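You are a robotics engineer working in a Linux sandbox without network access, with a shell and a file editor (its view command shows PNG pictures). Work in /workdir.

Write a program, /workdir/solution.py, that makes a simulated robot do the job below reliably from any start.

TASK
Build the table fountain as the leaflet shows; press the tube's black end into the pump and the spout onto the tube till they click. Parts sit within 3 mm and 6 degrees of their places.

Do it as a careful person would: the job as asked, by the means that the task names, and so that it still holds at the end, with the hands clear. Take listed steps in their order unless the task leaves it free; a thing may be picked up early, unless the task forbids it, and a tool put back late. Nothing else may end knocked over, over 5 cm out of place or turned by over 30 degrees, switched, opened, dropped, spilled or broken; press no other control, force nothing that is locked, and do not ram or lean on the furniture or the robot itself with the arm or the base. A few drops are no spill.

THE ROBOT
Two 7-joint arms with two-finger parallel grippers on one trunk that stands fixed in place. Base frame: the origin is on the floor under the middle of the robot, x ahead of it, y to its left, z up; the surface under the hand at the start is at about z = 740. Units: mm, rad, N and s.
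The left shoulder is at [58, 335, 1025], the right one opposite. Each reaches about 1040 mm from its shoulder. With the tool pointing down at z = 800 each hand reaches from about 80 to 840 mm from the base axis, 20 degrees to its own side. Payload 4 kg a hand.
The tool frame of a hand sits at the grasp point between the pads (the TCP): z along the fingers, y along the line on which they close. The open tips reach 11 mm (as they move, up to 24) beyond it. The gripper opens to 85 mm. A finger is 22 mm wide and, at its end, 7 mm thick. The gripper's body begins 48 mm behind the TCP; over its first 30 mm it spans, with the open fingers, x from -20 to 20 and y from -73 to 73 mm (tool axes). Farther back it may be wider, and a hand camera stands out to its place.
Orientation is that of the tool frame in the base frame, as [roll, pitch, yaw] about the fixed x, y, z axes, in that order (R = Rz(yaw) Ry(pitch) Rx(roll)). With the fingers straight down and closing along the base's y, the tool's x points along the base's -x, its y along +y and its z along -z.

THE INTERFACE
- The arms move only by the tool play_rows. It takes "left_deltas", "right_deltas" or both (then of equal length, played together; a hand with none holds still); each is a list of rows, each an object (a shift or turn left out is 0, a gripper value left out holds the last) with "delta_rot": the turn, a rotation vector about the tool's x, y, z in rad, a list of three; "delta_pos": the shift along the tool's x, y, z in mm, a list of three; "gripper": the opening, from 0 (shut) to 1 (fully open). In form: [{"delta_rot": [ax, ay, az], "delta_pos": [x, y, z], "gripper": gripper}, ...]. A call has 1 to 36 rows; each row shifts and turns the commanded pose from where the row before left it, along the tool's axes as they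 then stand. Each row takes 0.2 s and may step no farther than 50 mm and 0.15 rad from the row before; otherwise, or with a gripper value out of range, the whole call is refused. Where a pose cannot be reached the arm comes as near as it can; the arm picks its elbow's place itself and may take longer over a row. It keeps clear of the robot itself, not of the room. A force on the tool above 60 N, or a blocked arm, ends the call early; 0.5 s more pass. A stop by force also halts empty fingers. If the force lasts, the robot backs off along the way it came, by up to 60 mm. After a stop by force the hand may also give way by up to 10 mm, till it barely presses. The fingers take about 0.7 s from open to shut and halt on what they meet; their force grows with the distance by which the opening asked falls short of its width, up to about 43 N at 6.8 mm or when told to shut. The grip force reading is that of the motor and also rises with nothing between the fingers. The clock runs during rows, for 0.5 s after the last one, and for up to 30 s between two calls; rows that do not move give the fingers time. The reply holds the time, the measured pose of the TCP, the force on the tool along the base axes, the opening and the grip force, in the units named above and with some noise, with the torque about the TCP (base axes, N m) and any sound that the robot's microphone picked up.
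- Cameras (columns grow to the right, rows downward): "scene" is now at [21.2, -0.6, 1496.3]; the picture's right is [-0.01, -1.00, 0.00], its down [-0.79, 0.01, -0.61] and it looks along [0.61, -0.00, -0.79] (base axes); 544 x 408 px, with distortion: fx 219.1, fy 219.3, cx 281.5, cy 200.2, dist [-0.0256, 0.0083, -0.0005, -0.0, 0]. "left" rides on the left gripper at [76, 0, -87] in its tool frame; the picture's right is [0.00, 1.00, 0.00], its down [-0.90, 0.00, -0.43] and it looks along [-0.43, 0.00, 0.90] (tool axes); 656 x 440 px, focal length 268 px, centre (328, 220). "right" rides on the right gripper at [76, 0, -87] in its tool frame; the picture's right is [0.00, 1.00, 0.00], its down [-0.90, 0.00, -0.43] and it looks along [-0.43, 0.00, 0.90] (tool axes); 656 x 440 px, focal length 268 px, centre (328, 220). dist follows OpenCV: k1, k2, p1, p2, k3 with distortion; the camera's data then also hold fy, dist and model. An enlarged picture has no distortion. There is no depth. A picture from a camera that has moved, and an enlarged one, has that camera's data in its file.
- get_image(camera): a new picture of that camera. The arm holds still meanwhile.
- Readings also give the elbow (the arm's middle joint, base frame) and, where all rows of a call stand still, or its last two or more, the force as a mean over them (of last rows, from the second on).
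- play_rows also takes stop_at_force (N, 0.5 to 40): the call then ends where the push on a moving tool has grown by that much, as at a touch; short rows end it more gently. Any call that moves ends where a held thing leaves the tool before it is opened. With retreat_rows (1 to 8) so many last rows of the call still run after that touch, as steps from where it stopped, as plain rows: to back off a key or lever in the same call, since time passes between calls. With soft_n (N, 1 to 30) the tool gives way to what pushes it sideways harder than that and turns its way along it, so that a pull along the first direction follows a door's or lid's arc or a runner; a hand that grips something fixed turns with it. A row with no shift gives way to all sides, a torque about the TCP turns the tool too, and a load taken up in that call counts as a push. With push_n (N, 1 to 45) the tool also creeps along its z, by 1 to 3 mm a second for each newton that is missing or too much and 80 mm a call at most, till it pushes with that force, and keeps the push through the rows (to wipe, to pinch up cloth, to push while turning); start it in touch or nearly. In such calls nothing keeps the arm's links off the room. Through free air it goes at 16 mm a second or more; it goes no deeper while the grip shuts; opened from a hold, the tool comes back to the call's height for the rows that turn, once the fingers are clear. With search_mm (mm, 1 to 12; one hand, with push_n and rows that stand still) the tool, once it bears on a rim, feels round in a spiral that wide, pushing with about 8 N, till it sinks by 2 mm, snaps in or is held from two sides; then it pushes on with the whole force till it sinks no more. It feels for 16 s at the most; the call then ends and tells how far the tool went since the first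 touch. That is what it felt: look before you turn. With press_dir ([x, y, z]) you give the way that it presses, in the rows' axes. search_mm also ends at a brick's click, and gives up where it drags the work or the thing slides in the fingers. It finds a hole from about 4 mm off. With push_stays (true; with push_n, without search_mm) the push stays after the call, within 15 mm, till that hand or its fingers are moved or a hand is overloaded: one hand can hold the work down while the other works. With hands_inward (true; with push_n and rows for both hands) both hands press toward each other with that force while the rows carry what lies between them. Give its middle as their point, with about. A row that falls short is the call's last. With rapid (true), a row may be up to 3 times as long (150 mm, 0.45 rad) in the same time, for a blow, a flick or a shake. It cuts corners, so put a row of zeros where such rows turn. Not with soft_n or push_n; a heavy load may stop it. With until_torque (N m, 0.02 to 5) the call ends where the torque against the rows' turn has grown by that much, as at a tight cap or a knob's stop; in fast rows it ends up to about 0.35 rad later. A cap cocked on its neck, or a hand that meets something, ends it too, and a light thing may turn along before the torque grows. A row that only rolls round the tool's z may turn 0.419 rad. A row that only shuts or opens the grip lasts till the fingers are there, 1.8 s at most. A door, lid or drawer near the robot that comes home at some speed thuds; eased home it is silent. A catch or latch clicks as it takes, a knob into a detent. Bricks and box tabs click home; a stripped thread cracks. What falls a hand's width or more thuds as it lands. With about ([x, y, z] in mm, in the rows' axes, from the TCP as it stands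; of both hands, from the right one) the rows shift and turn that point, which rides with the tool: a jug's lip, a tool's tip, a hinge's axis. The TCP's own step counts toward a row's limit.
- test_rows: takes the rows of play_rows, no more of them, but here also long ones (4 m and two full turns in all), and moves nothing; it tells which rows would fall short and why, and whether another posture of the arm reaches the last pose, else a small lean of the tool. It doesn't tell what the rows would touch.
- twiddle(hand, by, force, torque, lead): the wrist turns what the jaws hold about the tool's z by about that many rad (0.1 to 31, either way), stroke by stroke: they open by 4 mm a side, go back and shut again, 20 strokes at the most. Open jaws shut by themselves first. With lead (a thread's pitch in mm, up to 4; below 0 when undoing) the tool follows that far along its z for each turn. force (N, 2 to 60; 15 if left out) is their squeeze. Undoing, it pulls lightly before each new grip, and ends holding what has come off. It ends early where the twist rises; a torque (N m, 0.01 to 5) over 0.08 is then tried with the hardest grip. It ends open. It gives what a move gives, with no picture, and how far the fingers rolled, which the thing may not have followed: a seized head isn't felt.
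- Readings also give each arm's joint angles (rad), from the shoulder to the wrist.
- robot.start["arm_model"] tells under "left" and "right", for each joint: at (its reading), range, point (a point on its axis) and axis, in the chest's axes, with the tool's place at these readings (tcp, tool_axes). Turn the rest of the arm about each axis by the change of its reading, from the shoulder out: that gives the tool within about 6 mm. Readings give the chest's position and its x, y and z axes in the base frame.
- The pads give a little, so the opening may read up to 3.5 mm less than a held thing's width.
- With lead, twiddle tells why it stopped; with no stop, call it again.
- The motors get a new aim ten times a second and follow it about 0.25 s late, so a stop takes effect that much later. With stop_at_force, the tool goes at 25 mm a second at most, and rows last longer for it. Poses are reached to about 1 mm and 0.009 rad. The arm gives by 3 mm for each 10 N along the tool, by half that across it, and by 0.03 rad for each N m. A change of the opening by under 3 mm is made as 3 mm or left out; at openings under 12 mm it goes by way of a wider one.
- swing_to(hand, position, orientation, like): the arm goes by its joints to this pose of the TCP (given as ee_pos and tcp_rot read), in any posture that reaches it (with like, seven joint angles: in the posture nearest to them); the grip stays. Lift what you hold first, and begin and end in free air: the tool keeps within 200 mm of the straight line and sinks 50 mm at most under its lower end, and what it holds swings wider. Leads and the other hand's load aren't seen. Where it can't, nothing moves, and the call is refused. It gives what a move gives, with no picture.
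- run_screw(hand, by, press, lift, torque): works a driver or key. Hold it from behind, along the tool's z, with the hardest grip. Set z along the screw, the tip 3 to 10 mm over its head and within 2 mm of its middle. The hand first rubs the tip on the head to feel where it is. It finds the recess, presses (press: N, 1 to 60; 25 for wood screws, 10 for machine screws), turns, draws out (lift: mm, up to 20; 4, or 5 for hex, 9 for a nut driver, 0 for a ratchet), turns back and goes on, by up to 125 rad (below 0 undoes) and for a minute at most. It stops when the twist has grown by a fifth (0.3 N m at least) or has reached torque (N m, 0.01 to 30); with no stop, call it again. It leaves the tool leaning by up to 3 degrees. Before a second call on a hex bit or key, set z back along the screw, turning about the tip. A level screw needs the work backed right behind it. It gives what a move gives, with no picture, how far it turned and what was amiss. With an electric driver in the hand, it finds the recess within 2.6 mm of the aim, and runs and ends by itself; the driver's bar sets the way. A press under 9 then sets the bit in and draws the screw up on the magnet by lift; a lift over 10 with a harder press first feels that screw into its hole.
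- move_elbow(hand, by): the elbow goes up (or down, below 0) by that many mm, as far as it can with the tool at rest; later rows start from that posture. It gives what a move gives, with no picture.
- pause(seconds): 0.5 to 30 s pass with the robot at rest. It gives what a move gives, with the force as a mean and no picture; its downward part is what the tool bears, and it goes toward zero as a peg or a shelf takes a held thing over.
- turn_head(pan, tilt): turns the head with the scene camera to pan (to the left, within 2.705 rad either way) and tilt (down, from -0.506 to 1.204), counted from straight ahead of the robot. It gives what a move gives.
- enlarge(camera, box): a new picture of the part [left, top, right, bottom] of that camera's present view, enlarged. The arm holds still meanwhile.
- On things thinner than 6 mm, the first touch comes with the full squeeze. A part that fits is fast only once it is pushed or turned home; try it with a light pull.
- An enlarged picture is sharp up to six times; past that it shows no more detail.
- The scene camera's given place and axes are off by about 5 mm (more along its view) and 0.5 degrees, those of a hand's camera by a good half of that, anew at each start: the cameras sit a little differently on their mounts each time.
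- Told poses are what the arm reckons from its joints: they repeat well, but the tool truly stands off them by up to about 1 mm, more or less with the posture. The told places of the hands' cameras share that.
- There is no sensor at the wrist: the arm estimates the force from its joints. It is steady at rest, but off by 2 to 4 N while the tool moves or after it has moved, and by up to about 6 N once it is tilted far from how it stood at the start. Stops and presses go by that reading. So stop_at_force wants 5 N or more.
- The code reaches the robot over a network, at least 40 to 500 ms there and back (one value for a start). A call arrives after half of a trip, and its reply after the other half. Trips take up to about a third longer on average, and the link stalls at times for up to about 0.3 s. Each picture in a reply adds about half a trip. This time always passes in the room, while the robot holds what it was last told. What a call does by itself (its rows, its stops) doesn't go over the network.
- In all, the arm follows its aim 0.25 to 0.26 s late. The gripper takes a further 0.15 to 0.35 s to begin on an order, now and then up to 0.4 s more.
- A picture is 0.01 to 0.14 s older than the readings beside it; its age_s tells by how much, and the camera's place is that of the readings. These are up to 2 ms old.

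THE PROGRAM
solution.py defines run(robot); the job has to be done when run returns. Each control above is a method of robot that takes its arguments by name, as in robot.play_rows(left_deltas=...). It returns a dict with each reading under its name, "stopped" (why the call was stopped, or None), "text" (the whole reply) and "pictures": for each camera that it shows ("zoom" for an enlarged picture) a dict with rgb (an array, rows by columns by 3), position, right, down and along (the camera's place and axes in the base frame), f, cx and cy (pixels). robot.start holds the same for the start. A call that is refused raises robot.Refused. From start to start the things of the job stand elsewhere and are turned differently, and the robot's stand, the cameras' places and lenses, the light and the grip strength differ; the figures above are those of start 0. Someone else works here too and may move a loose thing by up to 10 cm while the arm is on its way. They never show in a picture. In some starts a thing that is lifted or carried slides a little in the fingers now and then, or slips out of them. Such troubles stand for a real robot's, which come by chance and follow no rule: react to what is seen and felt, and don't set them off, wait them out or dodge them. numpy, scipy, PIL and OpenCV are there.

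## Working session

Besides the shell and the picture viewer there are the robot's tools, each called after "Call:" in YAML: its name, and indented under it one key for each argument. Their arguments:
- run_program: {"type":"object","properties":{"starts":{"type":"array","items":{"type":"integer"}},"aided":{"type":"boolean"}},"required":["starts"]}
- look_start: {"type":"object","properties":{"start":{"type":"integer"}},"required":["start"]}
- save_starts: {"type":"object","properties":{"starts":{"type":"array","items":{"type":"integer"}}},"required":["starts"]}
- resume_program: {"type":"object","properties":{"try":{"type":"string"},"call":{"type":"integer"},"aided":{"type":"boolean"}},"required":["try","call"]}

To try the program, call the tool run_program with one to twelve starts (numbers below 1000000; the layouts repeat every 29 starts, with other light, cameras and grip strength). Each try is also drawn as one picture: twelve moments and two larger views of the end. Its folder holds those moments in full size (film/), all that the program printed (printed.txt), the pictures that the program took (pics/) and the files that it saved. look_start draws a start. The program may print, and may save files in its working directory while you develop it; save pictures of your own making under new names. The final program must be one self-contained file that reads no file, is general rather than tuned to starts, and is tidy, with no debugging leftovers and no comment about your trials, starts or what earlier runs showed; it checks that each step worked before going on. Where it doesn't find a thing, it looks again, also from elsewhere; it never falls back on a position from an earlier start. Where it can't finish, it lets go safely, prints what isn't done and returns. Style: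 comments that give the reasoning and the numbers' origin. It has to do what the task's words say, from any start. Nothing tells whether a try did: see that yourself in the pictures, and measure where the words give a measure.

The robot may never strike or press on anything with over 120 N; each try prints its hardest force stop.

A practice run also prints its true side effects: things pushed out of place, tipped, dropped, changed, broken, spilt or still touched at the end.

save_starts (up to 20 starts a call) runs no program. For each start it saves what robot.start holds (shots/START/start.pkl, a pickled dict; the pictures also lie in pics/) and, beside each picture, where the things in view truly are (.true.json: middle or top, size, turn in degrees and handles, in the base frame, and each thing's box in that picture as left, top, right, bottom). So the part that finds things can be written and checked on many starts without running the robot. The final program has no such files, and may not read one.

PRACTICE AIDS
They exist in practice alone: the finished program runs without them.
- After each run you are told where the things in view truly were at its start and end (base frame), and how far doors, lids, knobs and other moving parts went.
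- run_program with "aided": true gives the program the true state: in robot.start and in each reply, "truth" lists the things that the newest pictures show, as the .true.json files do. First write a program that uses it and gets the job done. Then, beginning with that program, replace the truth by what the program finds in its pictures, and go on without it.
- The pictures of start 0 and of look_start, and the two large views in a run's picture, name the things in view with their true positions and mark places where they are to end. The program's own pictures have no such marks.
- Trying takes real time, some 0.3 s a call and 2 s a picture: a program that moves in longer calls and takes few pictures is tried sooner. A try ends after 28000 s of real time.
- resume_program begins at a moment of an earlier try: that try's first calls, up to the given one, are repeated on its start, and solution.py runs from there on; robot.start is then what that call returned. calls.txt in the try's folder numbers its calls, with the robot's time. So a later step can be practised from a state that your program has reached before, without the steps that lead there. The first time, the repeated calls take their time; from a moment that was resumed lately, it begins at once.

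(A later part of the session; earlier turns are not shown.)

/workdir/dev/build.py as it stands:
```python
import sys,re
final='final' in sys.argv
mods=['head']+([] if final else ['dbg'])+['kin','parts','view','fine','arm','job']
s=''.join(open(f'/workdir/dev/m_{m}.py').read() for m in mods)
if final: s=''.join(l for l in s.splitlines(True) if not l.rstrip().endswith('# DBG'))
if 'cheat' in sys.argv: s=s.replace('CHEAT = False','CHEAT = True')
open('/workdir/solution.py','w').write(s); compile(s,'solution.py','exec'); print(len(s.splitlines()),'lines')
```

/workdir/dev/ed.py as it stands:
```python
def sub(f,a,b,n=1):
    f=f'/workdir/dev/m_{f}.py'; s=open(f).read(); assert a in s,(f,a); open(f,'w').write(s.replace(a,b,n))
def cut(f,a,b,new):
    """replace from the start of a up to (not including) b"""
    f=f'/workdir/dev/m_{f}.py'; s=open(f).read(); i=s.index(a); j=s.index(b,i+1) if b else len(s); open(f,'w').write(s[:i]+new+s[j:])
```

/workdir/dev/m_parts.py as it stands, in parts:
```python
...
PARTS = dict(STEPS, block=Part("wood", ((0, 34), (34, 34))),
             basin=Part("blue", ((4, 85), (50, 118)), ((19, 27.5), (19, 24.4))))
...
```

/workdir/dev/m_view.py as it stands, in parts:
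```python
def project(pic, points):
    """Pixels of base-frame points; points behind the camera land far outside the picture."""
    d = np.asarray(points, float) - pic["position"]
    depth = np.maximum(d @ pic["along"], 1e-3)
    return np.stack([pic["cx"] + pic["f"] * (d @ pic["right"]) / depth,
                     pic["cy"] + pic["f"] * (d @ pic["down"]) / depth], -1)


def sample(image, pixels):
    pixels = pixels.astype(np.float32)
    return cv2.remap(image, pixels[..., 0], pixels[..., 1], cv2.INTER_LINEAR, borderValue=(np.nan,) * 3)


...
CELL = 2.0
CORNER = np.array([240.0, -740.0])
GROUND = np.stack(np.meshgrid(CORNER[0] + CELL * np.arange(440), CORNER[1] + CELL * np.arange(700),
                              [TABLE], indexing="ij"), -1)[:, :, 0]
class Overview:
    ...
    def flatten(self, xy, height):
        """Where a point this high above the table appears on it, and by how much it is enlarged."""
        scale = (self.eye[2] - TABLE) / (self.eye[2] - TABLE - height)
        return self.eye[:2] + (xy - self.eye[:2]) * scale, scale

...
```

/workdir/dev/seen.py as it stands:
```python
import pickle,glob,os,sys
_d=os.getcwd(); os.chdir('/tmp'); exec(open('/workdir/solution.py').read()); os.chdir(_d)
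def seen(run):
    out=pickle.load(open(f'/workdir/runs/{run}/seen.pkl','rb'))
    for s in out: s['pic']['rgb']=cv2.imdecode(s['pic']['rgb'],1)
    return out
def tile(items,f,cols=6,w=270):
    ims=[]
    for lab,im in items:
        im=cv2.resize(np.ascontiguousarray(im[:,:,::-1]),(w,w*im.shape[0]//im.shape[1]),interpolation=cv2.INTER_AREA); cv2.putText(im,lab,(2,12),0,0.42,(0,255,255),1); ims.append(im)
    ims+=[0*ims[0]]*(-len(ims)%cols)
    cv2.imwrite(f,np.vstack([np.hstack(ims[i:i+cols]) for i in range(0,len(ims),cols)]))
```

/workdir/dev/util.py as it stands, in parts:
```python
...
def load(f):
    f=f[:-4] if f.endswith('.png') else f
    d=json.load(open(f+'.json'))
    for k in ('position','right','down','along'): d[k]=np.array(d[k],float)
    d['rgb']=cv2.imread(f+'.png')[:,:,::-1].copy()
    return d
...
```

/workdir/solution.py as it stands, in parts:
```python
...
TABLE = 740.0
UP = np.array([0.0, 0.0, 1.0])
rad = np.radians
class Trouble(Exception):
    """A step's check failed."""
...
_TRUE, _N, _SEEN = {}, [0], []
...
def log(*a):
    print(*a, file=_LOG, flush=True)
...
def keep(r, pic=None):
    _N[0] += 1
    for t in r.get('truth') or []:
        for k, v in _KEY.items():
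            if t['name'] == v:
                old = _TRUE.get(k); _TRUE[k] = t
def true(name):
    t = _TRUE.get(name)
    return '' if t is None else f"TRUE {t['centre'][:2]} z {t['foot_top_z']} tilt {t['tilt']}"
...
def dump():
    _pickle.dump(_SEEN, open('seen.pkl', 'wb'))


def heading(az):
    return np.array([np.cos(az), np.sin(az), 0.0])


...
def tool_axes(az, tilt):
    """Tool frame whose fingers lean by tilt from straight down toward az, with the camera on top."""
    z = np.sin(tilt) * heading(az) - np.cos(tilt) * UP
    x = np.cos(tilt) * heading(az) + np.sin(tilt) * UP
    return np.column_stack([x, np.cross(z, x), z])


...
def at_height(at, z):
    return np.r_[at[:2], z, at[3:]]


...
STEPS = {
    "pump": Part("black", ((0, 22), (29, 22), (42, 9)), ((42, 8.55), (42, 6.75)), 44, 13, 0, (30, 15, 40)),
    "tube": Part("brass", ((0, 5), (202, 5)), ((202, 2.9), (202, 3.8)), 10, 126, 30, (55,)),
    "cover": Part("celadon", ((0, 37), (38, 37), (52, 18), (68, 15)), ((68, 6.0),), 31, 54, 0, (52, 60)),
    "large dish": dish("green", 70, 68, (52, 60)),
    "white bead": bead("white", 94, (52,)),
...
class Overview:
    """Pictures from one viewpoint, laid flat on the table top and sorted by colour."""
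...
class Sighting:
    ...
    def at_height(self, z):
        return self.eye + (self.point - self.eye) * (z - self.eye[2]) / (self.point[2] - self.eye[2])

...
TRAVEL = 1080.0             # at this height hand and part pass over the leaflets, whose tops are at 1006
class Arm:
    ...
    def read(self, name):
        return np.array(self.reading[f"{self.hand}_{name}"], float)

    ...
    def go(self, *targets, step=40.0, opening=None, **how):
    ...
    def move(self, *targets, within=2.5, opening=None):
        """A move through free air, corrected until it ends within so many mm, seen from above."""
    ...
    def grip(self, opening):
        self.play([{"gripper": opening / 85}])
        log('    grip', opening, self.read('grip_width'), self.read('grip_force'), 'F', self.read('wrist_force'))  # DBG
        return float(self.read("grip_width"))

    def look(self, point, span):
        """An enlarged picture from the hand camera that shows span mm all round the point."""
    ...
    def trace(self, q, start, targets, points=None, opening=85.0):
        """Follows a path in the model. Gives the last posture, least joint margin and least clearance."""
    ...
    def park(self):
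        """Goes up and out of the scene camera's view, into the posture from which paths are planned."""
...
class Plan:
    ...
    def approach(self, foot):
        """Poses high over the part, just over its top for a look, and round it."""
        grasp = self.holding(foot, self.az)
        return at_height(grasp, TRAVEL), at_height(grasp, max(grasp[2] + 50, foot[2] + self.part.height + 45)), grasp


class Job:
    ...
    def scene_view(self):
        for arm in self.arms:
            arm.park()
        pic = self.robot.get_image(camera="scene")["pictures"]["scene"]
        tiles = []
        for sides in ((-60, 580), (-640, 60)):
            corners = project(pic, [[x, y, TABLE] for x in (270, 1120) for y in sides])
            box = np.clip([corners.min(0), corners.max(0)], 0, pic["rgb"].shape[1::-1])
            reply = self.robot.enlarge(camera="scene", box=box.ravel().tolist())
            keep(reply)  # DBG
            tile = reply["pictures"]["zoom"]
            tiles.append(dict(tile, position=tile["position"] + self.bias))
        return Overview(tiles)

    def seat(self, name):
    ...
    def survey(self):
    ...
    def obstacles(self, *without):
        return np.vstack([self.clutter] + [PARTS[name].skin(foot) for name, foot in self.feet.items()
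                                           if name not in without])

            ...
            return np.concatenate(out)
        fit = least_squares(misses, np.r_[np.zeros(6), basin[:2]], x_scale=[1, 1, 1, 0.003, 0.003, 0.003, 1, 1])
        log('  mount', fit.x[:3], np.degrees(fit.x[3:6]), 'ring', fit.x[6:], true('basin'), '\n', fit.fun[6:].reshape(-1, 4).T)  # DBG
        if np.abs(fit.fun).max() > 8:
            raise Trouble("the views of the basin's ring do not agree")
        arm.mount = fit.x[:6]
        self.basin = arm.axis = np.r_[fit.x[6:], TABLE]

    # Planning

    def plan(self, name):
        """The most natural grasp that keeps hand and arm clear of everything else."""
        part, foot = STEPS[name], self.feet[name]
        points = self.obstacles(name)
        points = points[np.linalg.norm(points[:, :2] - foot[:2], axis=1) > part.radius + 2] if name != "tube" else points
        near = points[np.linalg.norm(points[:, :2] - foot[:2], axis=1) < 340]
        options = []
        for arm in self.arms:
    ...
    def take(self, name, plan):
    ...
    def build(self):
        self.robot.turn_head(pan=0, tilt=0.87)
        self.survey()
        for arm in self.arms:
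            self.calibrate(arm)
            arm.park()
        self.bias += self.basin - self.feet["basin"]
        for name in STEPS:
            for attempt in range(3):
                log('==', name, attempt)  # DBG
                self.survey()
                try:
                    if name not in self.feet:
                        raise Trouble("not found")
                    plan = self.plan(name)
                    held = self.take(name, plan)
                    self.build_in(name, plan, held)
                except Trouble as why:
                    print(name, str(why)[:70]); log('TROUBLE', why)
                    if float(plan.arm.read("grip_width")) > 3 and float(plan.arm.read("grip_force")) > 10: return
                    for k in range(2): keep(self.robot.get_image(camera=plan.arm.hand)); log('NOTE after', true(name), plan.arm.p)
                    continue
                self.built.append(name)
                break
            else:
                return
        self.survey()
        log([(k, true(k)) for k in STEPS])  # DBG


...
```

```bash
cd /workdir && awk '/== large dish 0/,/== large dish 1/' runs/012_start8/log.txt | grep -v "  find" | cut -c1-230; awk '/== small dish 0/,/== small dish 1/' runs/012_start8/log.txt | grep -v "  find" | cut -c1-230; grep -h -B12 "TROUBLE" runs/011_start4/log.txt | cut -c1-230; cat runs/012_start16/printed.txt; tail -5 runs/012_start16/calls.txt
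```

```text
== large dish 0
    l go [ 420.  480. 1120.] [15. 30.] err [ 2.3 -0.9  1.7] F [-0.7  0.3  0.2] w 50.9 t 203.0 q [-1.2 -0.2 -0.6  1.9 -0.3  0.9  0.5]
    swung 0.5060725298721058 [-0.45 -0.17  0.02  1.91 -0.13  0.9   0.28] 205.8
  plan right az -21 tilt 52 place 7 slack 20 clear 30 cost 2.4
    r go [ 541.7 -256.   824.4] [-21.  52.] err [ 0.2  0.3 -1.5] F [-0.4  0.2 -1.6] w 48.0 t 212.2 q [-2.  -1.  -2.2  2.3  0.  -0.4 -1.1]
  sight#25 large dish score 0.98 share 1.00 [ 549.16 -264.57  766.  ] dz 1.0 TRUE [549.0, -265.0] z [740.0, 766.0] tilt 0
    r go [ 538.9 -260.6  824.4] [-21.  52.] err [ 0.  -0.1  0.4] F [-1.   1.  -1.4] w 48.0 t 213.5 q [-2.  -1.  -2.2  2.3  0.  -0.5 -1.1]
    r go [ 538.9 -260.6  774.4] [-21.  52.] err [ 0.6 -0.4  0.2] F [-0.3  1.6 -1.7] w 48.0 t 216.2 q [-2.  -1.2 -2.2  2.3 -0.1 -0.6 -1.2]
    grip 0 25.9 30.5 F [ 0.4  0.4 -0.5]
  sight#26 large dish score 0.78 share 1.00 [ 549.39 -263.9   766.  ] dz 1.4 TRUE [549.0, -264.0] z [740.0, 766.0] tilt 0
  held [-21.1   -0.56  29.69] change [ 0.23  0.67 -0.  ] tcp [ 539.5 -260.6  774.9]
    TEXT ['stopped in row 4 (right hand): the held thing left the tool; the commanded pose is now the measured one']
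    r go [ 538.9 -260.6 1080. ] [-21.  52.] err [  -1.1   -0.4 -179.3] F [ 0.3  1.4 -1.6] w 0.0 t 219.8 q [-1.9 -0.8 -2.   2.3  0.1 -0.3 -1. ]
TROUBLE stopped in row 4 (right hand): the held thing left the tool; the commanded pose is now the measured one
NOTE after TRUE [551.0, -265.0] z [740.0, 766.0] tilt 0 [ 537.8 -261.   900.7]
NOTE after TRUE [551.0, -265.0] z [740.0, 766.0] tilt 0 [ 537.8 -261.   900.7]
== large dish 1
== small dish 0
    r go [ 420. -480. 1120.] [-15.  30.] err [ 1.  -0.9 -0.8] F [-1.9  1.2 -1.5] w 52.0 t 388.8 q [-0.5 -0.2 -0.   1.9 -0.1  0.9  0.3]
  plan left az -23 tilt 40 place -29 slack 20 clear 15 cost 4.1
    l go [691.7 193.5 826.5] [-23.  40.] err [-0.2  2.2 -0.6] F [0.2 0.9 1.6] w 48.0 t 396.9 q [-0.   0.8 -0.2  1.8  0.4 -0.1 -0.1]
  sight#47 small dish score 0.98 share 1.00 [697.9  189.27 766.  ] dz -0.0 TRUE [697.0, 190.0] z [740.0, 766.0] tilt 0
    l go [689.6 192.7 826.5] [-23.  40.] err [-0.3 -0.5 -0.8] F [1.7 1.5 1.3] w 48.0 t 398.3 q [ 0.   0.8 -0.2  1.8  0.4 -0.1 -0.1]
    l go [689.6 192.7 776.5] [-23.  40.] err [0.  0.3 0.3] F [0.6 1.3 2. ] w 48.0 t 401.0 q [ 0.   0.9 -0.1  1.8  0.4 -0.3 -0.1]
    grip 0 26.4 31.3 F [0.5 1.3 2.1]
  sight#48 small dish score 0.85 share 0.76 [698.08 189.04 766.  ] dz -1.0 TRUE [697.0, 190.0] z [740.0, 766.0] tilt 0
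  held [-16.49   0.16  34.18] change [ 0.18 -0.24 -0.  ] tcp [689.7 193.  776.8]
    TEXT ['stopped in row 4 (left hand): the held thing left the tool; the commanded pose is now the measured one']
    l go [ 689.6  192.7 1080. ] [-23.  40.] err [  -1.1   -0.7 -169.5] F [1.4 0.2 0. ] w 0.0 t 404.7 q [-0.1  0.6 -0.4  1.8  0.4  0.1 -0.1]
TROUBLE stopped in row 4 (left hand): the held thing left the tool; the commanded pose is now the measured one
NOTE after TRUE [694.0, 190.0] z [740.0, 766.0] tilt 0 [688.5 192.  910.5]
NOTE after TRUE [694.0, 190.0] z [740.0, 766.0] tilt 0 [688.5 192.  910.5]
== small dish 1
  find block 0.36 [693.33 316.67] TRUE [695.0, 314.0] z [740.0, 774.0] tilt 0
  find spout 0.94 [ 497.33 -134.67] TRUE [494.0, -136.0] z [740.0, 777.0] tilt 0
  plan right az 25 tilt 35 place 32 slack 20 clear 30 cost 1.9
    r go [ 490. -138.  822.] [25. 35.] err [ 0.9  0.5 -0.1] F [-2.3 -1.2  1.9] w 52.5 t 440.2 q [ 0.7  0.6  0.4  2.4  0.5 -0.4 -0.5]
  sight#56 spout score 0.78 share 1.00 [ 494.72 -135.35  777.  ] dz -11.6 TRUE [494.0, -136.0] z [740.0, 777.0] tilt 0
    r go [ 487.4 -138.7  822. ] [25. 35.] err [-0.4 -0.2  0. ] F [-0.2 -1.1 -0.1] w 52.5 t 441.4 q [ 0.7  0.6  0.4  2.4  0.5 -0.4 -0.5]
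    r go [ 487.4 -138.7  770. ] [25. 35.] err [-0.  -0.  -0.8] F [-2.3 -1.6  1.9] w 52.5 t 444.2 q [ 0.7  0.8  0.4  2.4  0.4 -0.6 -0.5]
    grip 0 30.9 41.0 F [-2.7 -2.1  1.9]
  sight#57 spout score 0.70 share 1.00 [ 494.86 -135.27  777.  ] dz -5.5 TRUE [494.0, -136.0] z [740.0, 777.0] tilt 0
  held [-9.92  0.01 28.7 ] change [ 0.14  0.08 -0.  ] tcp [ 487.3 -138.8  769.2]
    TEXT ['stopped in row 4 (right hand): the held thing left the tool; the commanded pose is now the measured one']
    r go [ 487.4 -138.7 1080. ] [25. 35.] err [   0.1    0.5 -173.8] F [-1.7  0.   0.4] w 0.0 t 448.0 q [ 0.5  0.3  0.1  2.3  0.6 -0.1 -0.6]
TROUBLE stopped in row 4 (right hand): the held thing left the tool; the commanded pose is now the measured one
cover stopped in row 5 (left hand): the held thing left the tool; the comman
cover it is not where it seemed to be
cover it is not where it seemed to be
107 221.4 s enlarge
108 226.5 s play_rows
109 226.9 s enlarge
110 227.4 s get_image
111 228.0 s get_image
```

```bash
cd /workdir && mkdir -p dev/old && cp dev/m_*.py dev/old/ && cp solution.py dev/old/solution_012.py && cat > dev/m_tip.py <<'EOF'


def dev_rng(robot, salt=0):
    return np.random.default_rng(int(abs(robot.start['left_ee_pos'][0] * 10) + abs(robot.start['right_ee_pos'][1] * 1e4)) + salt)


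def dev_tip(job, name, rng, where=None, drop=25, turn=90):
    """Development only: picks a part, turns it over and lets it go."""
    job.survey()
    plan = job.plan(name); arm = plan.arm
    held = job.take(name, plan)
    foot = job.feet[name].copy()
    pts = job.obstacles(name)
    if where == 'basin':
        spots = [job.basin + 62 * heading(a) + 9 * UP for a in rng.uniform(0, 6.3, 40)]
    else:
        spots = [foot + np.r_[rng.uniform(-r, r, 2), 0] for r in np.linspace(10, 200, 120)]
        need = 105 if name == 'tube' else STEPS[name].radius + 30
        spots = [s for s in spots if 420 < s[0] < 800 and -380 < s[1] - job.basin[1] < 340 and np.linalg.norm(pts[:, :2] - s[:2], axis=1).min() > need]
    high = arm.pose
    for s in spots:
        az = plan.az + rng.uniform(-3, 3); tilt = max(plan.tilt - rad(turn), rad(-48))
        R = tool_axes(az, tilt)
        mid = held + STEPS[name].height / 2 * UP @ tool_axes(0, plan.tilt)
        p = s - R @ mid; p[2] = s[2] + 35 + drop + 15 * (name == 'cover') + 25 * (where == 'basin')
        low = np.r_[p, az, tilt]
        _, margin, clear = arm.trace(arm.read('joint angles'), high, [at_height(low, TRAVEL), low], pts, 85)
        if margin > 0.15 and clear > 5:
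            break
    else:
        log('NOTE no tip spot'); low = plan.approach(foot)[2] + [0, 0, 30, 0, 0]
    arm.move(at_height(low, TRAVEL), low)
    arm.grip(85)
    arm.move(at_height(low, TRAVEL))
    arm.park()
    keep(job.robot.get_image(camera='scene'))
    log('NOTE tipped', name, true(name))


def dev_data(job):
    rng = dev_rng(job.robot)
    names = ['pump', 'cover', 'spout', 'white bead', 'brown bead', 'blue bead', 'tube']
    rng.shuffle(names)
    names.sort(key=lambda n: n == 'tube')
    inb = names[-2]
    for name in names:
        log('==', name)
        try:
            dev_tip(job, name, rng, 'basin' if name == inb else None, drop=rng.choice([5, 20, 70]))
        except Trouble as why:
            log('TROUBLE', why)
            for arm in job.arms: arm.grip(85)
        job.survey()
        _DATA.append(dict(kind='scene', name=name, tiles=[dict(t, rgb=cv2.imencode('.png', t['rgb'])[1]) for t in job.tiles], true=dict(_TRUE), basin=job.basin))
        t = _TRUE[name]; point = np.r_[np.array(t['centre'][:2]) + rng.uniform(-12, 12, 2), TABLE + 15]
        try:
            arm = job.arms[int(point[1] < 0)]
            pics, wide = [], []
            for pic in job.views(arm, point, 150 if name == 'tube' else STEPS[name].radius + 50):
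                pics.append(pic); wide.append(job.robot.get_image(camera=arm.hand)['pictures'][arm.hand])
            _DATA.append(dict(kind='hand', name=name, point=point, true=dict(_TRUE), pics=[dict(t, rgb=cv2.imencode('.png', t['rgb'])[1]) for t in pics],
                              wide=[dict(t, rgb=cv2.imencode('.png', t['rgb'])[1]) for t in wide]))
        except Trouble as why:
            log('TROUBLE', why)
    _pickle.dump(_DATA, open('data.pkl', 'wb'))
_DATA = []
EOF
python3 - <<'EOF'
exec(open('/workdir/dev/ed.py').read())
sub('job','''        return Overview(tiles)
''','''        self.tiles = tiles  # DBG
        return Overview(tiles)
''')
sub('job','''    # Planning
''','''    def views(self, arm, point, span):
        """Pictures of a place from its left, from its near side and from its right."""
        az, tilt = np.arctan2(*(point - arm.chain.points[1])[1::-1]), rad(15)
        for height in (240, 320, 400):
            path = [np.r_[point + height * (UP + 0.3 * heading(az + rad(turn))) - tool_axes(az, tilt) @ arm.camera, az, tilt]
                    for turn in (90, 180, 270)]
            high = at_height(path[0], TRAVEL)
            _, margin, clear = arm.trace(arm.read("joint angles"), arm.pose, [high, *path], self.obstacles())
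            if margin > 0.12 and clear > 25:
                break
        else:
            raise Trouble("it cannot be looked at from near by")
        arm.move(high, opening=85)
        for at in path:
            arm.move(at)
            yield arm.look(point, span)

    # Planning
''')
sub('job','''        for name in STEPS:
            for attempt''','''        return dev_data(self)  # DBG
        for name in STEPS:
            for attempt''')
EOF
sed -i "s/\['kin','parts','view','fine','arm','job'\]/['kin','parts','view','fine','arm','job']+([] if final else ['tip'])/" dev/build.py && python3 dev/build.py && cat shots/0/*.true.json shots/0/pics/*scene.true.json 2>/dev/null | head -c 900
```

```text
978 lines
{"time_s": 0.0, "things": [{"name": "cordless fountain pump", "centre": [470.0, 156.0, 761.0], "size": [44.0, 44.0, 42.0], "yaw": 94.0, "tilt": 0, "foot_top_z": [740.0, 782.0], "box": [231, 221, 244, 233]}, {"name": "pump cover", "centre": [652.0, 216.0, 774.0], "size": [74.0, 74.0, 68.0], "yaw": -85.0, "tilt": 0, "foot_top_z": [740.0, 808.0], "box": [220, 181, 238, 200]}, {"name": "large fountain dish", "centre": [511.0, -250.0, 753.0], "size": [140.0, 140.0, 26.0], "yaw": -100.0, "tilt": 0, "foot_top_z": [740.0, 766.0], "box": [322, 204, 358, 233]}, {"name": "white glazed bead", "centre": [493.0, 45.0, 752.0], "size": [33.0, 31.0, 24.0], "yaw": -11.0, "tilt": 0, "foot_top_z": [740.0, 764.0], "box": [263, 217, 271, 227]}, {"name": "middle fountain dish", "centre": [706.0, -195.0, 753.0], "size": [108.0, 108.0, 26.0], "yaw": -85.0, "tilt": 0, "foot_top_z": [740.0, 766.0], "box": [309, 17
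```

Call:
run_program:
  starts: [0,2,4,7,11,15]
  aided: true

```text
start 0: the program ran to its end; ended at 354 s after 224 calls; force stops 0; side effects: none; picture: runs/013_start0/film.png
truly, at the start (base frame, mm): cordless fountain pump middle [470.0, 156.0, 761.0], turned 94.0 degrees; pump cover middle [652.0, 216.0, 774.0], turned -85.0 degrees; large fountain dish middle [511.0, -250.0, 753.0], turned -100.0 degrees; white glazed bead middle [493.0, 45.0, 752.0], turned -11.0 degrees; middle fountain dish middle [706.0, -195.0, 753.0], turned -85.0 degrees; brown glazed bead middle [907.0, 270.0, 752.0], turned -127.0 degrees; small fountain dish middle [748.0, 179.0, 753.0], turned -90.0 degrees; blue glazed bead middle [574.0, 413.0, 752.0], turned 9.0 degrees; brass riser tube middle [748.0, 299.0, 847.0], turned 112.0 degrees; bud spout middle [414.0, 20.0, 758.0], turned -133.0 degrees; tube block middle [748.0, 299.0, 757.0], turned -68.0 degrees; fountain basin middle [680.0, 20.0, 765.0], turned -90.0 degrees
truly, at the end (base frame, mm): cordless fountain pump middle [722.0, 69.0, 771.0], turned -140.0 degrees; pump cover middle [624.0, 223.0, 776.0], turned 96.0 degrees; large fountain dish middle [511.0, -250.0, 753.0], turned -100.0 degrees; white glazed bead middle [504.0, 58.0, 752.0], turned -142.0 degrees; middle fountain dish middle [706.0, -195.0, 753.0], turned -85.0 degrees; brown glazed bead middle [874.0, 242.0, 754.0], turned 34.0 degrees; small fountain dish middle [748.0, 179.0, 753.0], turned -90.0 degrees; blue glazed bead middle [514.0, 333.0, 752.0], turned 45.0 degrees; brass riser tube middle [755.0, 300.0, 847.0], turned 97.0 degrees; bud spout middle [422.0, 33.0, 754.0], turned 109.0 degrees;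 tube block middle [748.0, 301.0, 757.0], turned -68.0 degrees; fountain basin middle [680.0, 20.0, 765.0], turned -90.0 degrees; leaflet middle [949.0, 20.0, 873.0], turned -90.0 degrees; keyed mould end middle [580.0, -552.0, 779.0], turned -80.0 degrees; middle mould piece middle [620.0, -458.0, 779.0], turned 80.0 degrees; slip funnel middle [575.0, -675.0, 769.0], turned -90.0 degrees
truly, parts that move: door lever turns from 0 (shut) to 40 (open) degrees: -0 at the start, -0 to -0 on the way, -0 at the end

start 2: the program ran to its end; ended at 325 s after 211 calls; force stops 0; side effects: none; picture: runs/013_start2/film.png
truly, at the start (base frame, mm): cordless fountain pump middle [454.0, 60.0, 761.0], turned -174.0 degrees; pump cover middle [621.0, 239.0, 774.0], turned 95.0 degrees; large fountain dish middle [563.0, -287.0, 753.0], turned 165.0 degrees; white glazed bead middle [891.0, 268.0, 752.0], turned -26.0 degrees; middle fountain dish middle [725.0, -224.0, 753.0], turned -92.0 degrees; brown glazed bead middle [555.0, 130.0, 752.0], turned 35.0 degrees; small fountain dish middle [636.0, 132.0, 753.0], turned -93.0 degrees; blue glazed bead middle [398.0, 166.0, 752.0], turned -3.0 degrees; brass riser tube middle [722.0, 276.0, 847.0], turned 89.0 degrees; bud spout middle [436.0, -26.0, 758.0], turned -79.0 degrees; fountain basin middle [630.0, -30.0, 765.0], turned -90.0 degrees
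truly, at the end (base frame, mm): cordless fountain pump middle [484.0, 101.0, 761.0], turned -36.0 degrees; pump cover middle [518.0, 164.0, 771.0], turned -42.0 degrees; large fountain dish middle [563.0, -287.0, 753.0], turned 165.0 degrees; middle fountain dish middle [725.0, -224.0, 753.0], turned -92.0 degrees; brown glazed bead middle [555.0, 130.0, 752.0], turned 35.0 degrees; small fountain dish middle [636.0, 132.0, 753.0], turned -93.0 degrees; blue glazed bead middle [309.0, 174.0, 752.0], turned -13.0 degrees; brass riser tube middle [721.0, 276.0, 847.0], turned 104.0 degrees; bud spout middle [502.0, -93.0, 754.0], turned 98.0 degrees; tube block middle [722.0, 276.0, 757.0], turned -91.0 degrees; fountain basin middle [630.0, -30.0, 765.0], turned -90.0 degrees; leaflet middle [899.0, -30.0, 873.0], turned -90.0 degrees; middle mould piece middle [570.0, -508.0, 779.0], turned 80.0 degrees; keyed mould end middle [531.0, -601.0, 779.0], turned -80.0 degrees; socketed mould end middle [650.0, -595.0, 779.0], turned -102.0 degrees; slip funnel middle [525.0, -725.0, 769.0], turned -90.0 degrees
truly, parts that move: door lever turns from 0 (shut) to 40 (open) degrees: -0 at the start, -0 to -0 on the way, -0 at the end

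start 4: the program ran to its end; ended at 401 s after 237 calls; force stops 0; side effects: none; picture: runs/013_start4/film.png
truly, at the start (base frame, mm): cordless fountain pump middle [548.0, 245.0, 761.0], turned 82.0 degrees; pump cover middle [446.0, 27.0, 774.0], turned 115.0 degrees; large fountain dish middle [568.0, -261.0, 753.0], turned 8.0 degrees; white glazed bead middle [579.0, 343.0, 752.0], turned 9.0 degrees; middle fountain dish middle [731.0, -178.0, 753.0], turned -87.0 degrees; brown glazed bead middle [469.0, 179.0, 752.0], turned -17.0 degrees; small fountain dish middle [690.0, 188.0, 753.0], turned -92.0 degrees; blue glazed bead middle [499.0, 315.0, 752.0], turned -83.0 degrees; brass riser tube middle [694.0, 314.0, 847.0], turned 110.0 degrees; bud spout middle [494.0, -136.0, 758.0], turned -76.0 degrees; tube block middle [694.0, 314.0, 757.0], turned -70.0 degrees; middle mould piece middle [570.0, -458.0, 779.0], turned 80.0 degrees; fountain basin middle [630.0, 20.0, 765.0], turned -90.0 degrees; keyed mould end middle [530.0, -552.0, 779.0], turned -80.0 degrees
truly, at the end (base frame, mm): cordless fountain pump middle [547.0, 210.0, 761.0], turned -174.0 degrees; pump cover middle [513.0, -82.0, 776.0], turned 22.0 degrees; large fountain dish middle [568.0, -261.0, 753.0], turned 8.0 degrees; white glazed bead middle [507.0, 376.0, 756.0], turned 153.0 degrees; middle fountain dish middle [731.0, -178.0, 753.0], turned -87.0 degrees; brown glazed bead middle [435.0, 220.0, 752.0], turned 112.0 degrees; small fountain dish middle [690.0, 188.0, 753.0], turned -92.0 degrees; blue glazed bead middle [498.0, 278.0, 752.0], turned 123.0 degrees; brass riser tube middle [694.0, 313.0, 847.0], turned 102.0 degrees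; bud spout middle [476.0, -146.0, 756.0], turned 158.0 degrees; tube block middle [694.0, 314.0, 757.0], turned -70.0 degrees; fountain basin middle [630.0, 20.0, 765.0], turned -90.0 degrees; leaflet middle [899.0, 20.0, 873.0], turned -90.0 degrees; keyed mould end middle [530.0, -552.0, 779.0], turned -80.0 degrees; middle mould piece middle [570.0, -458.0, 779.0], turned 80.0 degrees; slip funnel middle [525.0, -675.0, 769.0], turned -90.0 degrees

start 7: the program ran to its end; ended at 371 s after 227 calls; force stops 0; side effects: none; picture: runs/013_start7/film.png
truly, at the start (base frame, mm): cordless fountain pump middle [483.0, 162.0, 761.0], turned 5.0 degrees; pump cover middle [571.0, 441.0, 774.0], turned -18.0 degrees; large fountain dish middle [480.0, -170.0, 753.0], turned -79.0 degrees; white glazed bead middle [528.0, 229.0, 752.0], turned -17.0 degrees; middle fountain dish middle [737.0, -135.0, 753.0], turned -80.0 degrees; brown glazed bead middle [592.0, 228.0, 752.0], turned -68.0 degrees; small fountain dish middle [778.0, 228.0, 753.0], turned -96.0 degrees; blue glazed bead middle [888.0, 371.0, 752.0], turned 110.0 degrees; brass riser tube middle [711.0, 325.0, 847.0], turned 91.0 degrees; bud spout middle [477.0, 1.0, 758.0], turned -166.0 degrees; fountain basin middle [680.0, 70.0, 765.0], turned -90.0 degrees; tube block middle [711.0, 325.0, 757.0], turned -89.0 degrees; middle mould piece middle [620.0, -408.0, 779.0], turned 80.0 degrees
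truly, at the end (base frame, mm): cordless fountain pump middle [492.0, 185.0, 762.0], turned 150.0 degrees; pump cover middle [631.0, 106.0, 780.0], turned 98.0 degrees; large fountain dish middle [480.0, -170.0, 753.0], turned -79.0 degrees; white glazed bead middle [520.0, 260.0, 756.0], turned -38.0 degrees; middle fountain dish middle [737.0, -135.0, 753.0], turned -80.0 degrees; brown glazed bead middle [587.0, 241.0, 756.0], turned 58.0 degrees; small fountain dish middle [778.0, 228.0, 753.0], turned -96.0 degrees; brass riser tube middle [712.0, 325.0, 847.0], turned 95.0 degrees; bud spout middle [477.0, 15.0, 754.0], turned 93.0 degrees; tube block middle [711.0, 325.0, 757.0], turned -89.0 degrees; fountain basin middle [680.0, 70.0, 765.0], turned -90.0 degrees; leaflet middle [949.0, 70.0, 873.0], turned -90.0 degrees; keyed mould end middle [580.0, -502.0, 779.0], turned -80.0 degrees; middle mould piece middle [620.0, -408.0, 779.0], turned 80.0 degrees; slip funnel middle [575.0, -625.0, 769.0], turned -90.0 degrees; slip funnel middle [575.0, -671.0, 769.0], turned -90.0 degrees
truly, parts that move: door lever turns from 0 (shut) to 40 (open) degrees: -0 at the start, -0 to -0 on the way, -0 at the end

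start 11: the program ran to its end; ended at 379 s after 231 calls; force stops 0; side effects: none; picture: runs/013_start11/film.png
truly, at the start (base frame, mm): cordless fountain pump middle [367.0, 72.0, 761.0], turned -13.0 degrees; pump cover middle [587.0, 51.0, 774.0], turned -90.0 degrees; large fountain dish middle [518.0, -438.0, 753.0], turned 63.0 degrees; white glazed bead middle [505.0, 44.0, 752.0], turned 68.0 degrees; middle fountain dish middle [696.0, -374.0, 753.0], turned -72.0 degrees; brown glazed bead middle [545.0, 127.0, 752.0], turned -104.0 degrees; small fountain dish middle [442.0, 211.0, 753.0], turned -172.0 degrees; blue glazed bead middle [597.0, 277.0, 752.0], turned 129.0 degrees; brass riser tube middle [676.0, 139.0, 847.0], turned 86.0 degrees; bud spout middle [443.0, -184.0, 758.0], turned 173.0 degrees; tube block middle [676.0, 138.0, 757.0], turned -94.0 degrees; fountain basin middle [630.0, -130.0, 765.0], turned -90.0 degrees; middle mould piece middle [571.0, -608.0, 779.0], turned 80.0 degrees
truly, at the end (base frame, mm): cordless fountain pump middle [379.0, 51.0, 761.0], turned -11.0 degrees; pump cover middle [462.0, 111.0, 776.0], turned -44.0 degrees; large fountain dish middle [518.0, -438.0, 753.0], turned 63.0 degrees; white glazed bead middle [533.0, 49.0, 756.0], turned -173.0 degrees; middle fountain dish middle [696.0, -374.0, 753.0], turned -72.0 degrees; brown glazed bead middle [588.0, -145.0, 761.0], turned -150.0 degrees; small fountain dish middle [442.0, 211.0, 753.0], turned -172.0 degrees; blue glazed bead middle [597.0, 278.0, 752.0], turned 126.0 degrees; brass riser tube middle [784.0, 130.0, 764.0], turned 83.0 degrees; bud spout middle [569.0, -328.0, 754.0], turned 18.0 degrees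; middle mould piece middle [571.0, -608.0, 779.0], turned 80.0 degrees; keyed mould end middle [531.0, -701.0, 779.0], turned -80.0 degrees

start 15: the program ran to its end; ended at 369 s after 242 calls; force stops 0; side effects: none; picture: runs/013_start15/film.png
truly, at the start (base frame, mm): cordless fountain pump middle [450.0, 58.0, 761.0], turned 72.0 degrees; pump cover middle [733.0, 339.0, 774.0], turned 40.0 degrees; large fountain dish middle [553.0, -265.0, 753.0], turned -88.0 degrees; white glazed bead middle [577.0, 257.0, 752.0], turned -71.0 degrees; middle fountain dish middle [716.0, -227.0, 753.0], turned -88.0 degrees; brown glazed bead middle [459.0, 207.0, 752.0], turned -110.0 degrees; small fountain dish middle [750.0, 120.0, 753.0], turned -90.0 degrees; blue glazed bead middle [351.0, 179.0, 752.0], turned -42.0 degrees; brass riser tube middle [709.0, 224.0, 847.0], turned 79.0 degrees; bud spout middle [352.0, -86.0, 758.0], turned 166.0 degrees; fountain basin middle [630.0, -30.0, 765.0], turned -90.0 degrees
truly, at the end (base frame, mm): cordless fountain pump middle [431.0, 58.0, 762.0], turned -90.0 degrees; pump cover middle [730.0, 338.0, 774.0], turned 38.0 degrees; large fountain dish middle [553.0, -265.0, 753.0], turned -88.0 degrees; white glazed bead middle [565.0, 246.0, 756.0], turned 59.0 degrees; middle fountain dish middle [716.0, -227.0, 753.0], turned -88.0 degrees; brown glazed bead middle [458.0, 207.0, 752.0], turned -111.0 degrees; small fountain dish middle [750.0, 120.0, 753.0], turned -90.0 degrees; blue glazed bead middle [583.0, -76.0, 765.0], turned 104.0 degrees; brass riser tube middle [714.0, 221.0, 847.0], turned 64.0 degrees; bud spout middle [402.0, -20.0, 754.0], turned 144.0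 degrees; tube block middle [709.0, 224.0, 757.0], turned -101.0 degrees; fountain basin middle [630.0, -30.0, 765.0], turned -90.0 degrees; leaflet middle [899.0, -30.0, 873.0], turned -90.0 degrees; middle mould piece middle [570.0, -508.0, 779.0], turned 80.0 degrees; keyed mould end middle [531.0, -601.0, 779.0], turned -80.0 degrees; socketed mould end middle [650.0, -595.0, 779.0], turned -102.0 degrees
truly, parts that move: door lever turns from 0 (shut) to 40 (open) degrees: -0 at the start, -0 to -0 on the way, -0 at the end
```

```bash
cd /workdir && grep -hE "NOTE|TROUBLE|REFUS" runs/013_*/log.txt | cut -c1-150; cat > dev/data.py <<'EOF'
exec(open('/workdir/dev/seen.py').read())
def data(pat):
    out=[]
    for f in sorted(glob.glob(f'/workdir/runs/{pat}/data.pkl')):
        for d in pickle.load(open(f,'rb')):
            d['run']=f.split('/')[-2]
            for k in ('pics','wide','tiles'):
                for p in d.get(k,[]): p['rgb']=cv2.imdecode(p['rgb'],1)
            out.append(d)
    return out
EOF
python3 - <<'EOF'
exec(open('/workdir/dev/data.py').read())
D=[d for d in data('013_*') if d['kind']=='hand']
D.sort(key=lambda d:d['name'])
tile([(f"{d['run'][9:]} {d['name']} t{d['true'][d['name']]['tilt']}",d['pics'][1]['rgb']) for d in D],'/tmp/a.png',cols=6,w=260)
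print(len(D))
EOF
```

```text
NOTE tipped blue bead TRUE [514.0, 333.0] z [740.0, 764.0] tilt 180
NOTE no tip spot
NOTE tipped brown bead TRUE [874.0, 242.0] z [739.0, 768.0] tilt 172
TROUBLE it cannot be looked at from near by
NOTE tipped cover TRUE [624.0, 223.0] z [732.0, 819.0] tilt 92
NOTE tipped white bead TRUE [504.0, 58.0] z [740.0, 764.0] tilt 0
NOTE tipped spout TRUE [422.0, 33.0] z [729.0, 780.0] tilt 107
NOTE tipped pump TRUE [722.0, 69.0] z [741.0, 801.0] tilt 91
NOTE no tip spot
NOTE tipped tube TRUE [755.0, 300.0] z [746.0, 948.0] tilt 4
NOTE tipped white bead TRUE [533.0, 49.0] z [740.0, 771.0] tilt 90
NOTE tipped spout TRUE [569.0, -328.0] z [733.0, 776.0] tilt 107
NOTE tipped cover TRUE [462.0, 111.0] z [726.0, 826.0] tilt 92
NOTE no tip spot
NOTE tipped blue bead TRUE [597.0, 278.0] z [740.0, 764.0] tilt 0
NOTE no tip spot
NOTE tipped pump TRUE [379.0, 51.0] z [740.0, 782.0] tilt 0
NOTE tipped brown bead TRUE [588.0, -145.0] z [749.0, 773.0] tilt 0
NOTE no tip spot
NOTE tipped tube TRUE [784.0, 130.0] z [738.0, 789.0] tilt 101
TROUBLE it cannot be looked at from near by
NOTE no tip spot
NOTE tipped cover TRUE [730.0, 338.0] z [740.0, 808.0] tilt 0
NOTE tipped spout TRUE [402.0, -20.0] z [731.0, 778.0] tilt 107
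NOTE tipped white bead TRUE [565.0, 246.0] z [740.0, 771.0] tilt 90
NOTE tipped pump TRUE [431.0, 58.0] z [737.0, 786.0] tilt 91
NOTE no tip spot
NOTE tipped brown bead TRUE [458.0, 207.0] z [740.0, 764.0] tilt 0
NOTE tipped blue bead TRUE [583.0, -76.0] z [744.0, 785.0] tilt 90
NOTE no tip spot
NOTE tipped tube TRUE [714.0, 221.0] z [746.0, 948.0] tilt 4
NOTE tipped cover TRUE [501.0, 151.0] z [732.0, 819.0] tilt 92
TROUBLE the grip is not as wide as the part
NOTE tipped spout TRUE [502.0, -93.0] z [731.0, 778.0] tilt 107
NOTE no tip spot
NOTE tipped white bead TRUE [891.0, 268.0] z [740.0, 764.0] tilt 0
TROUBLE it cannot be looked at from near by
NOTE tipped pump TRUE [484.0, 101.0] z [740.0, 782.0] tilt 0
TROUBLE no grasp is clear
NOTE no tip spot
NOTE tipped tube TRUE [721.0, 276.0] z [746.0, 948.0] tilt 0
NOTE tipped cover TRUE [513.0, -81.0] z [732.0, 819.0] tilt 92
NOTE tipped pump TRUE [547.0, 210.0] z [740.0, 782.0] tilt 0
NOTE tipped blue bead TRUE [498.0, 278.0] z [740.0, 764.0] tilt 180
NOTE tipped spout TRUE [476.0, -146.0] z [733.0, 778.0] tilt 87
NOTE tipped white bead TRUE [507.0, 376.0] z [733.0, 778.0] tilt 90
NOTE no tip spot
NOTE tipped brown bead TRUE [435.0, 220.0] z [740.0, 764.0] tilt 180
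NOTE no tip spot
NOTE tipped tube TRUE [694.0, 313.0] z [746.0, 948.0] tilt 0
NOTE no tip spot
NOTE tipped blue bead TRUE [912.0, 421.0] z [740.0, 764.0] tilt 180
TROUBLE it cannot be looked at from near by
NOTE tipped spout TRUE [477.0, 15.0] z [728.0, 781.0] tilt 107
NOTE tipped pump TRUE [492.0, 185.0] z [731.0, 792.0] tilt 91
NOTE tipped white bead TRUE [520.0, 260.0] z [733.0, 778.0] tilt 90
NOTE tipped brown bead TRUE [587.0, 241.0] z [735.0, 776.0] tilt 90
NOTE tipped cover TRUE [631.0, 106.0] z [717.0, 842.0] tilt 122
NOTE no tip spot
NOTE tipped tube TRUE [712.0, 325.0] z [746.0, 948.0] tilt 0
38
```

View /tmp/a.png

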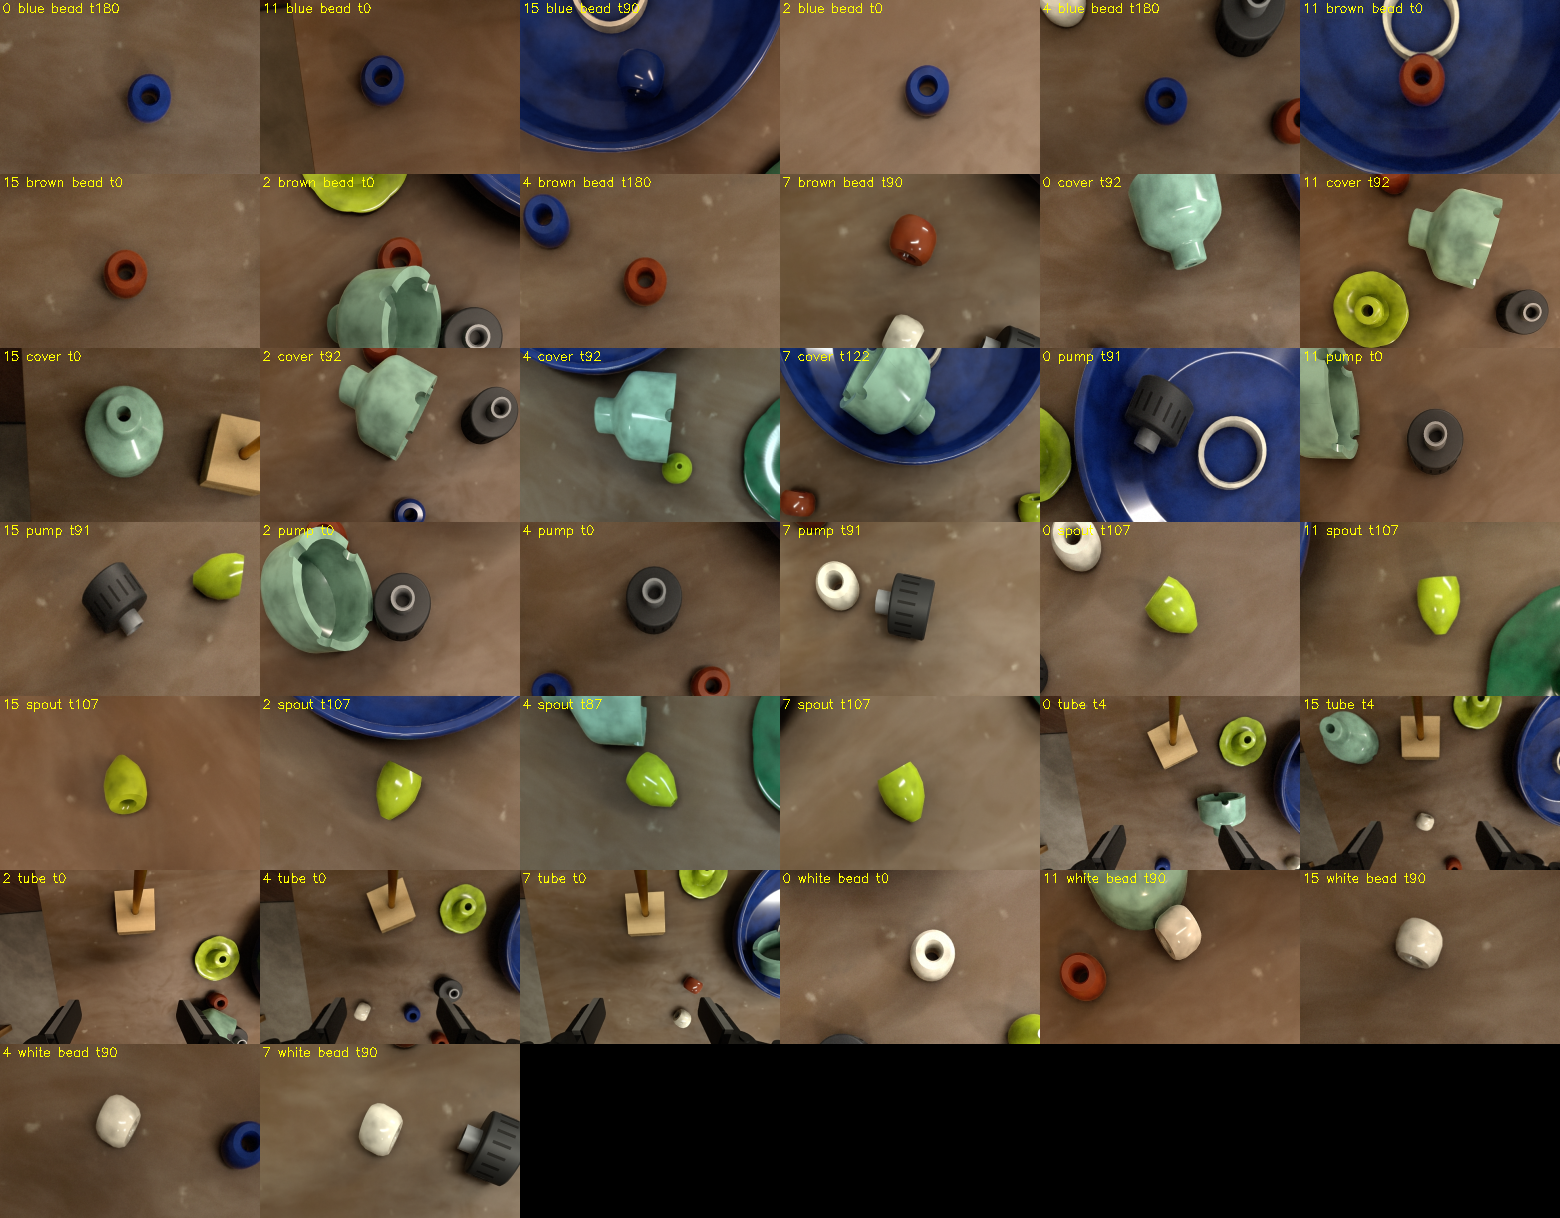

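```bash
cd /workdir && cat > /tmp/t1.py <<'EOF'
exec(open('/workdir/dev/data.py').read())
import time
D=[d for d in data('013_*') if d['kind']=='hand']
D.sort(key=lambda d:d['name'])
items=[]
for d in D:
    if d['name']=='tube' or (d['true'][d['name']]['tilt'] in (0,180) and d['name']!='pump'): continue
    for k in (0,2):
        pic=dict(d['wide'][k]); pic['rgb']=pic['rgb'][:275]
        t=time.time(); v=Overview([pic]); t=time.time()-t
        i,j=((v.flatten(d['point'][:2],15)[0]-CORNER)/CELL).astype(int)
        flat=np.nan_to_num(sample(pic['rgb'].astype(np.float32),project(pic,GROUND))).astype(np.uint8)
        m=v.masks[PARTS[d['name']].colour]
        f=cv2.resize(flat[max(i-40,0):i+40,j-40:j+40],(320,320),interpolation=cv2.INTER_CUBIC); mm=cv2.resize(m[max(i-40,0):i+40,j-40:j+40].astype(np.uint8),(320,320),interpolation=0)
        f[(mm>0)^(ndimage.binary_erosion(mm,iterations=2))]=(255,0,255)
        items.append((f"{d['run'][9:]} {d['name']}",f))
print(t)
tile(items,'/tmp/a.png',cols=8,w=190)
EOF
python3 /tmp/t1.py
```

```text
0.05054283142089844
```

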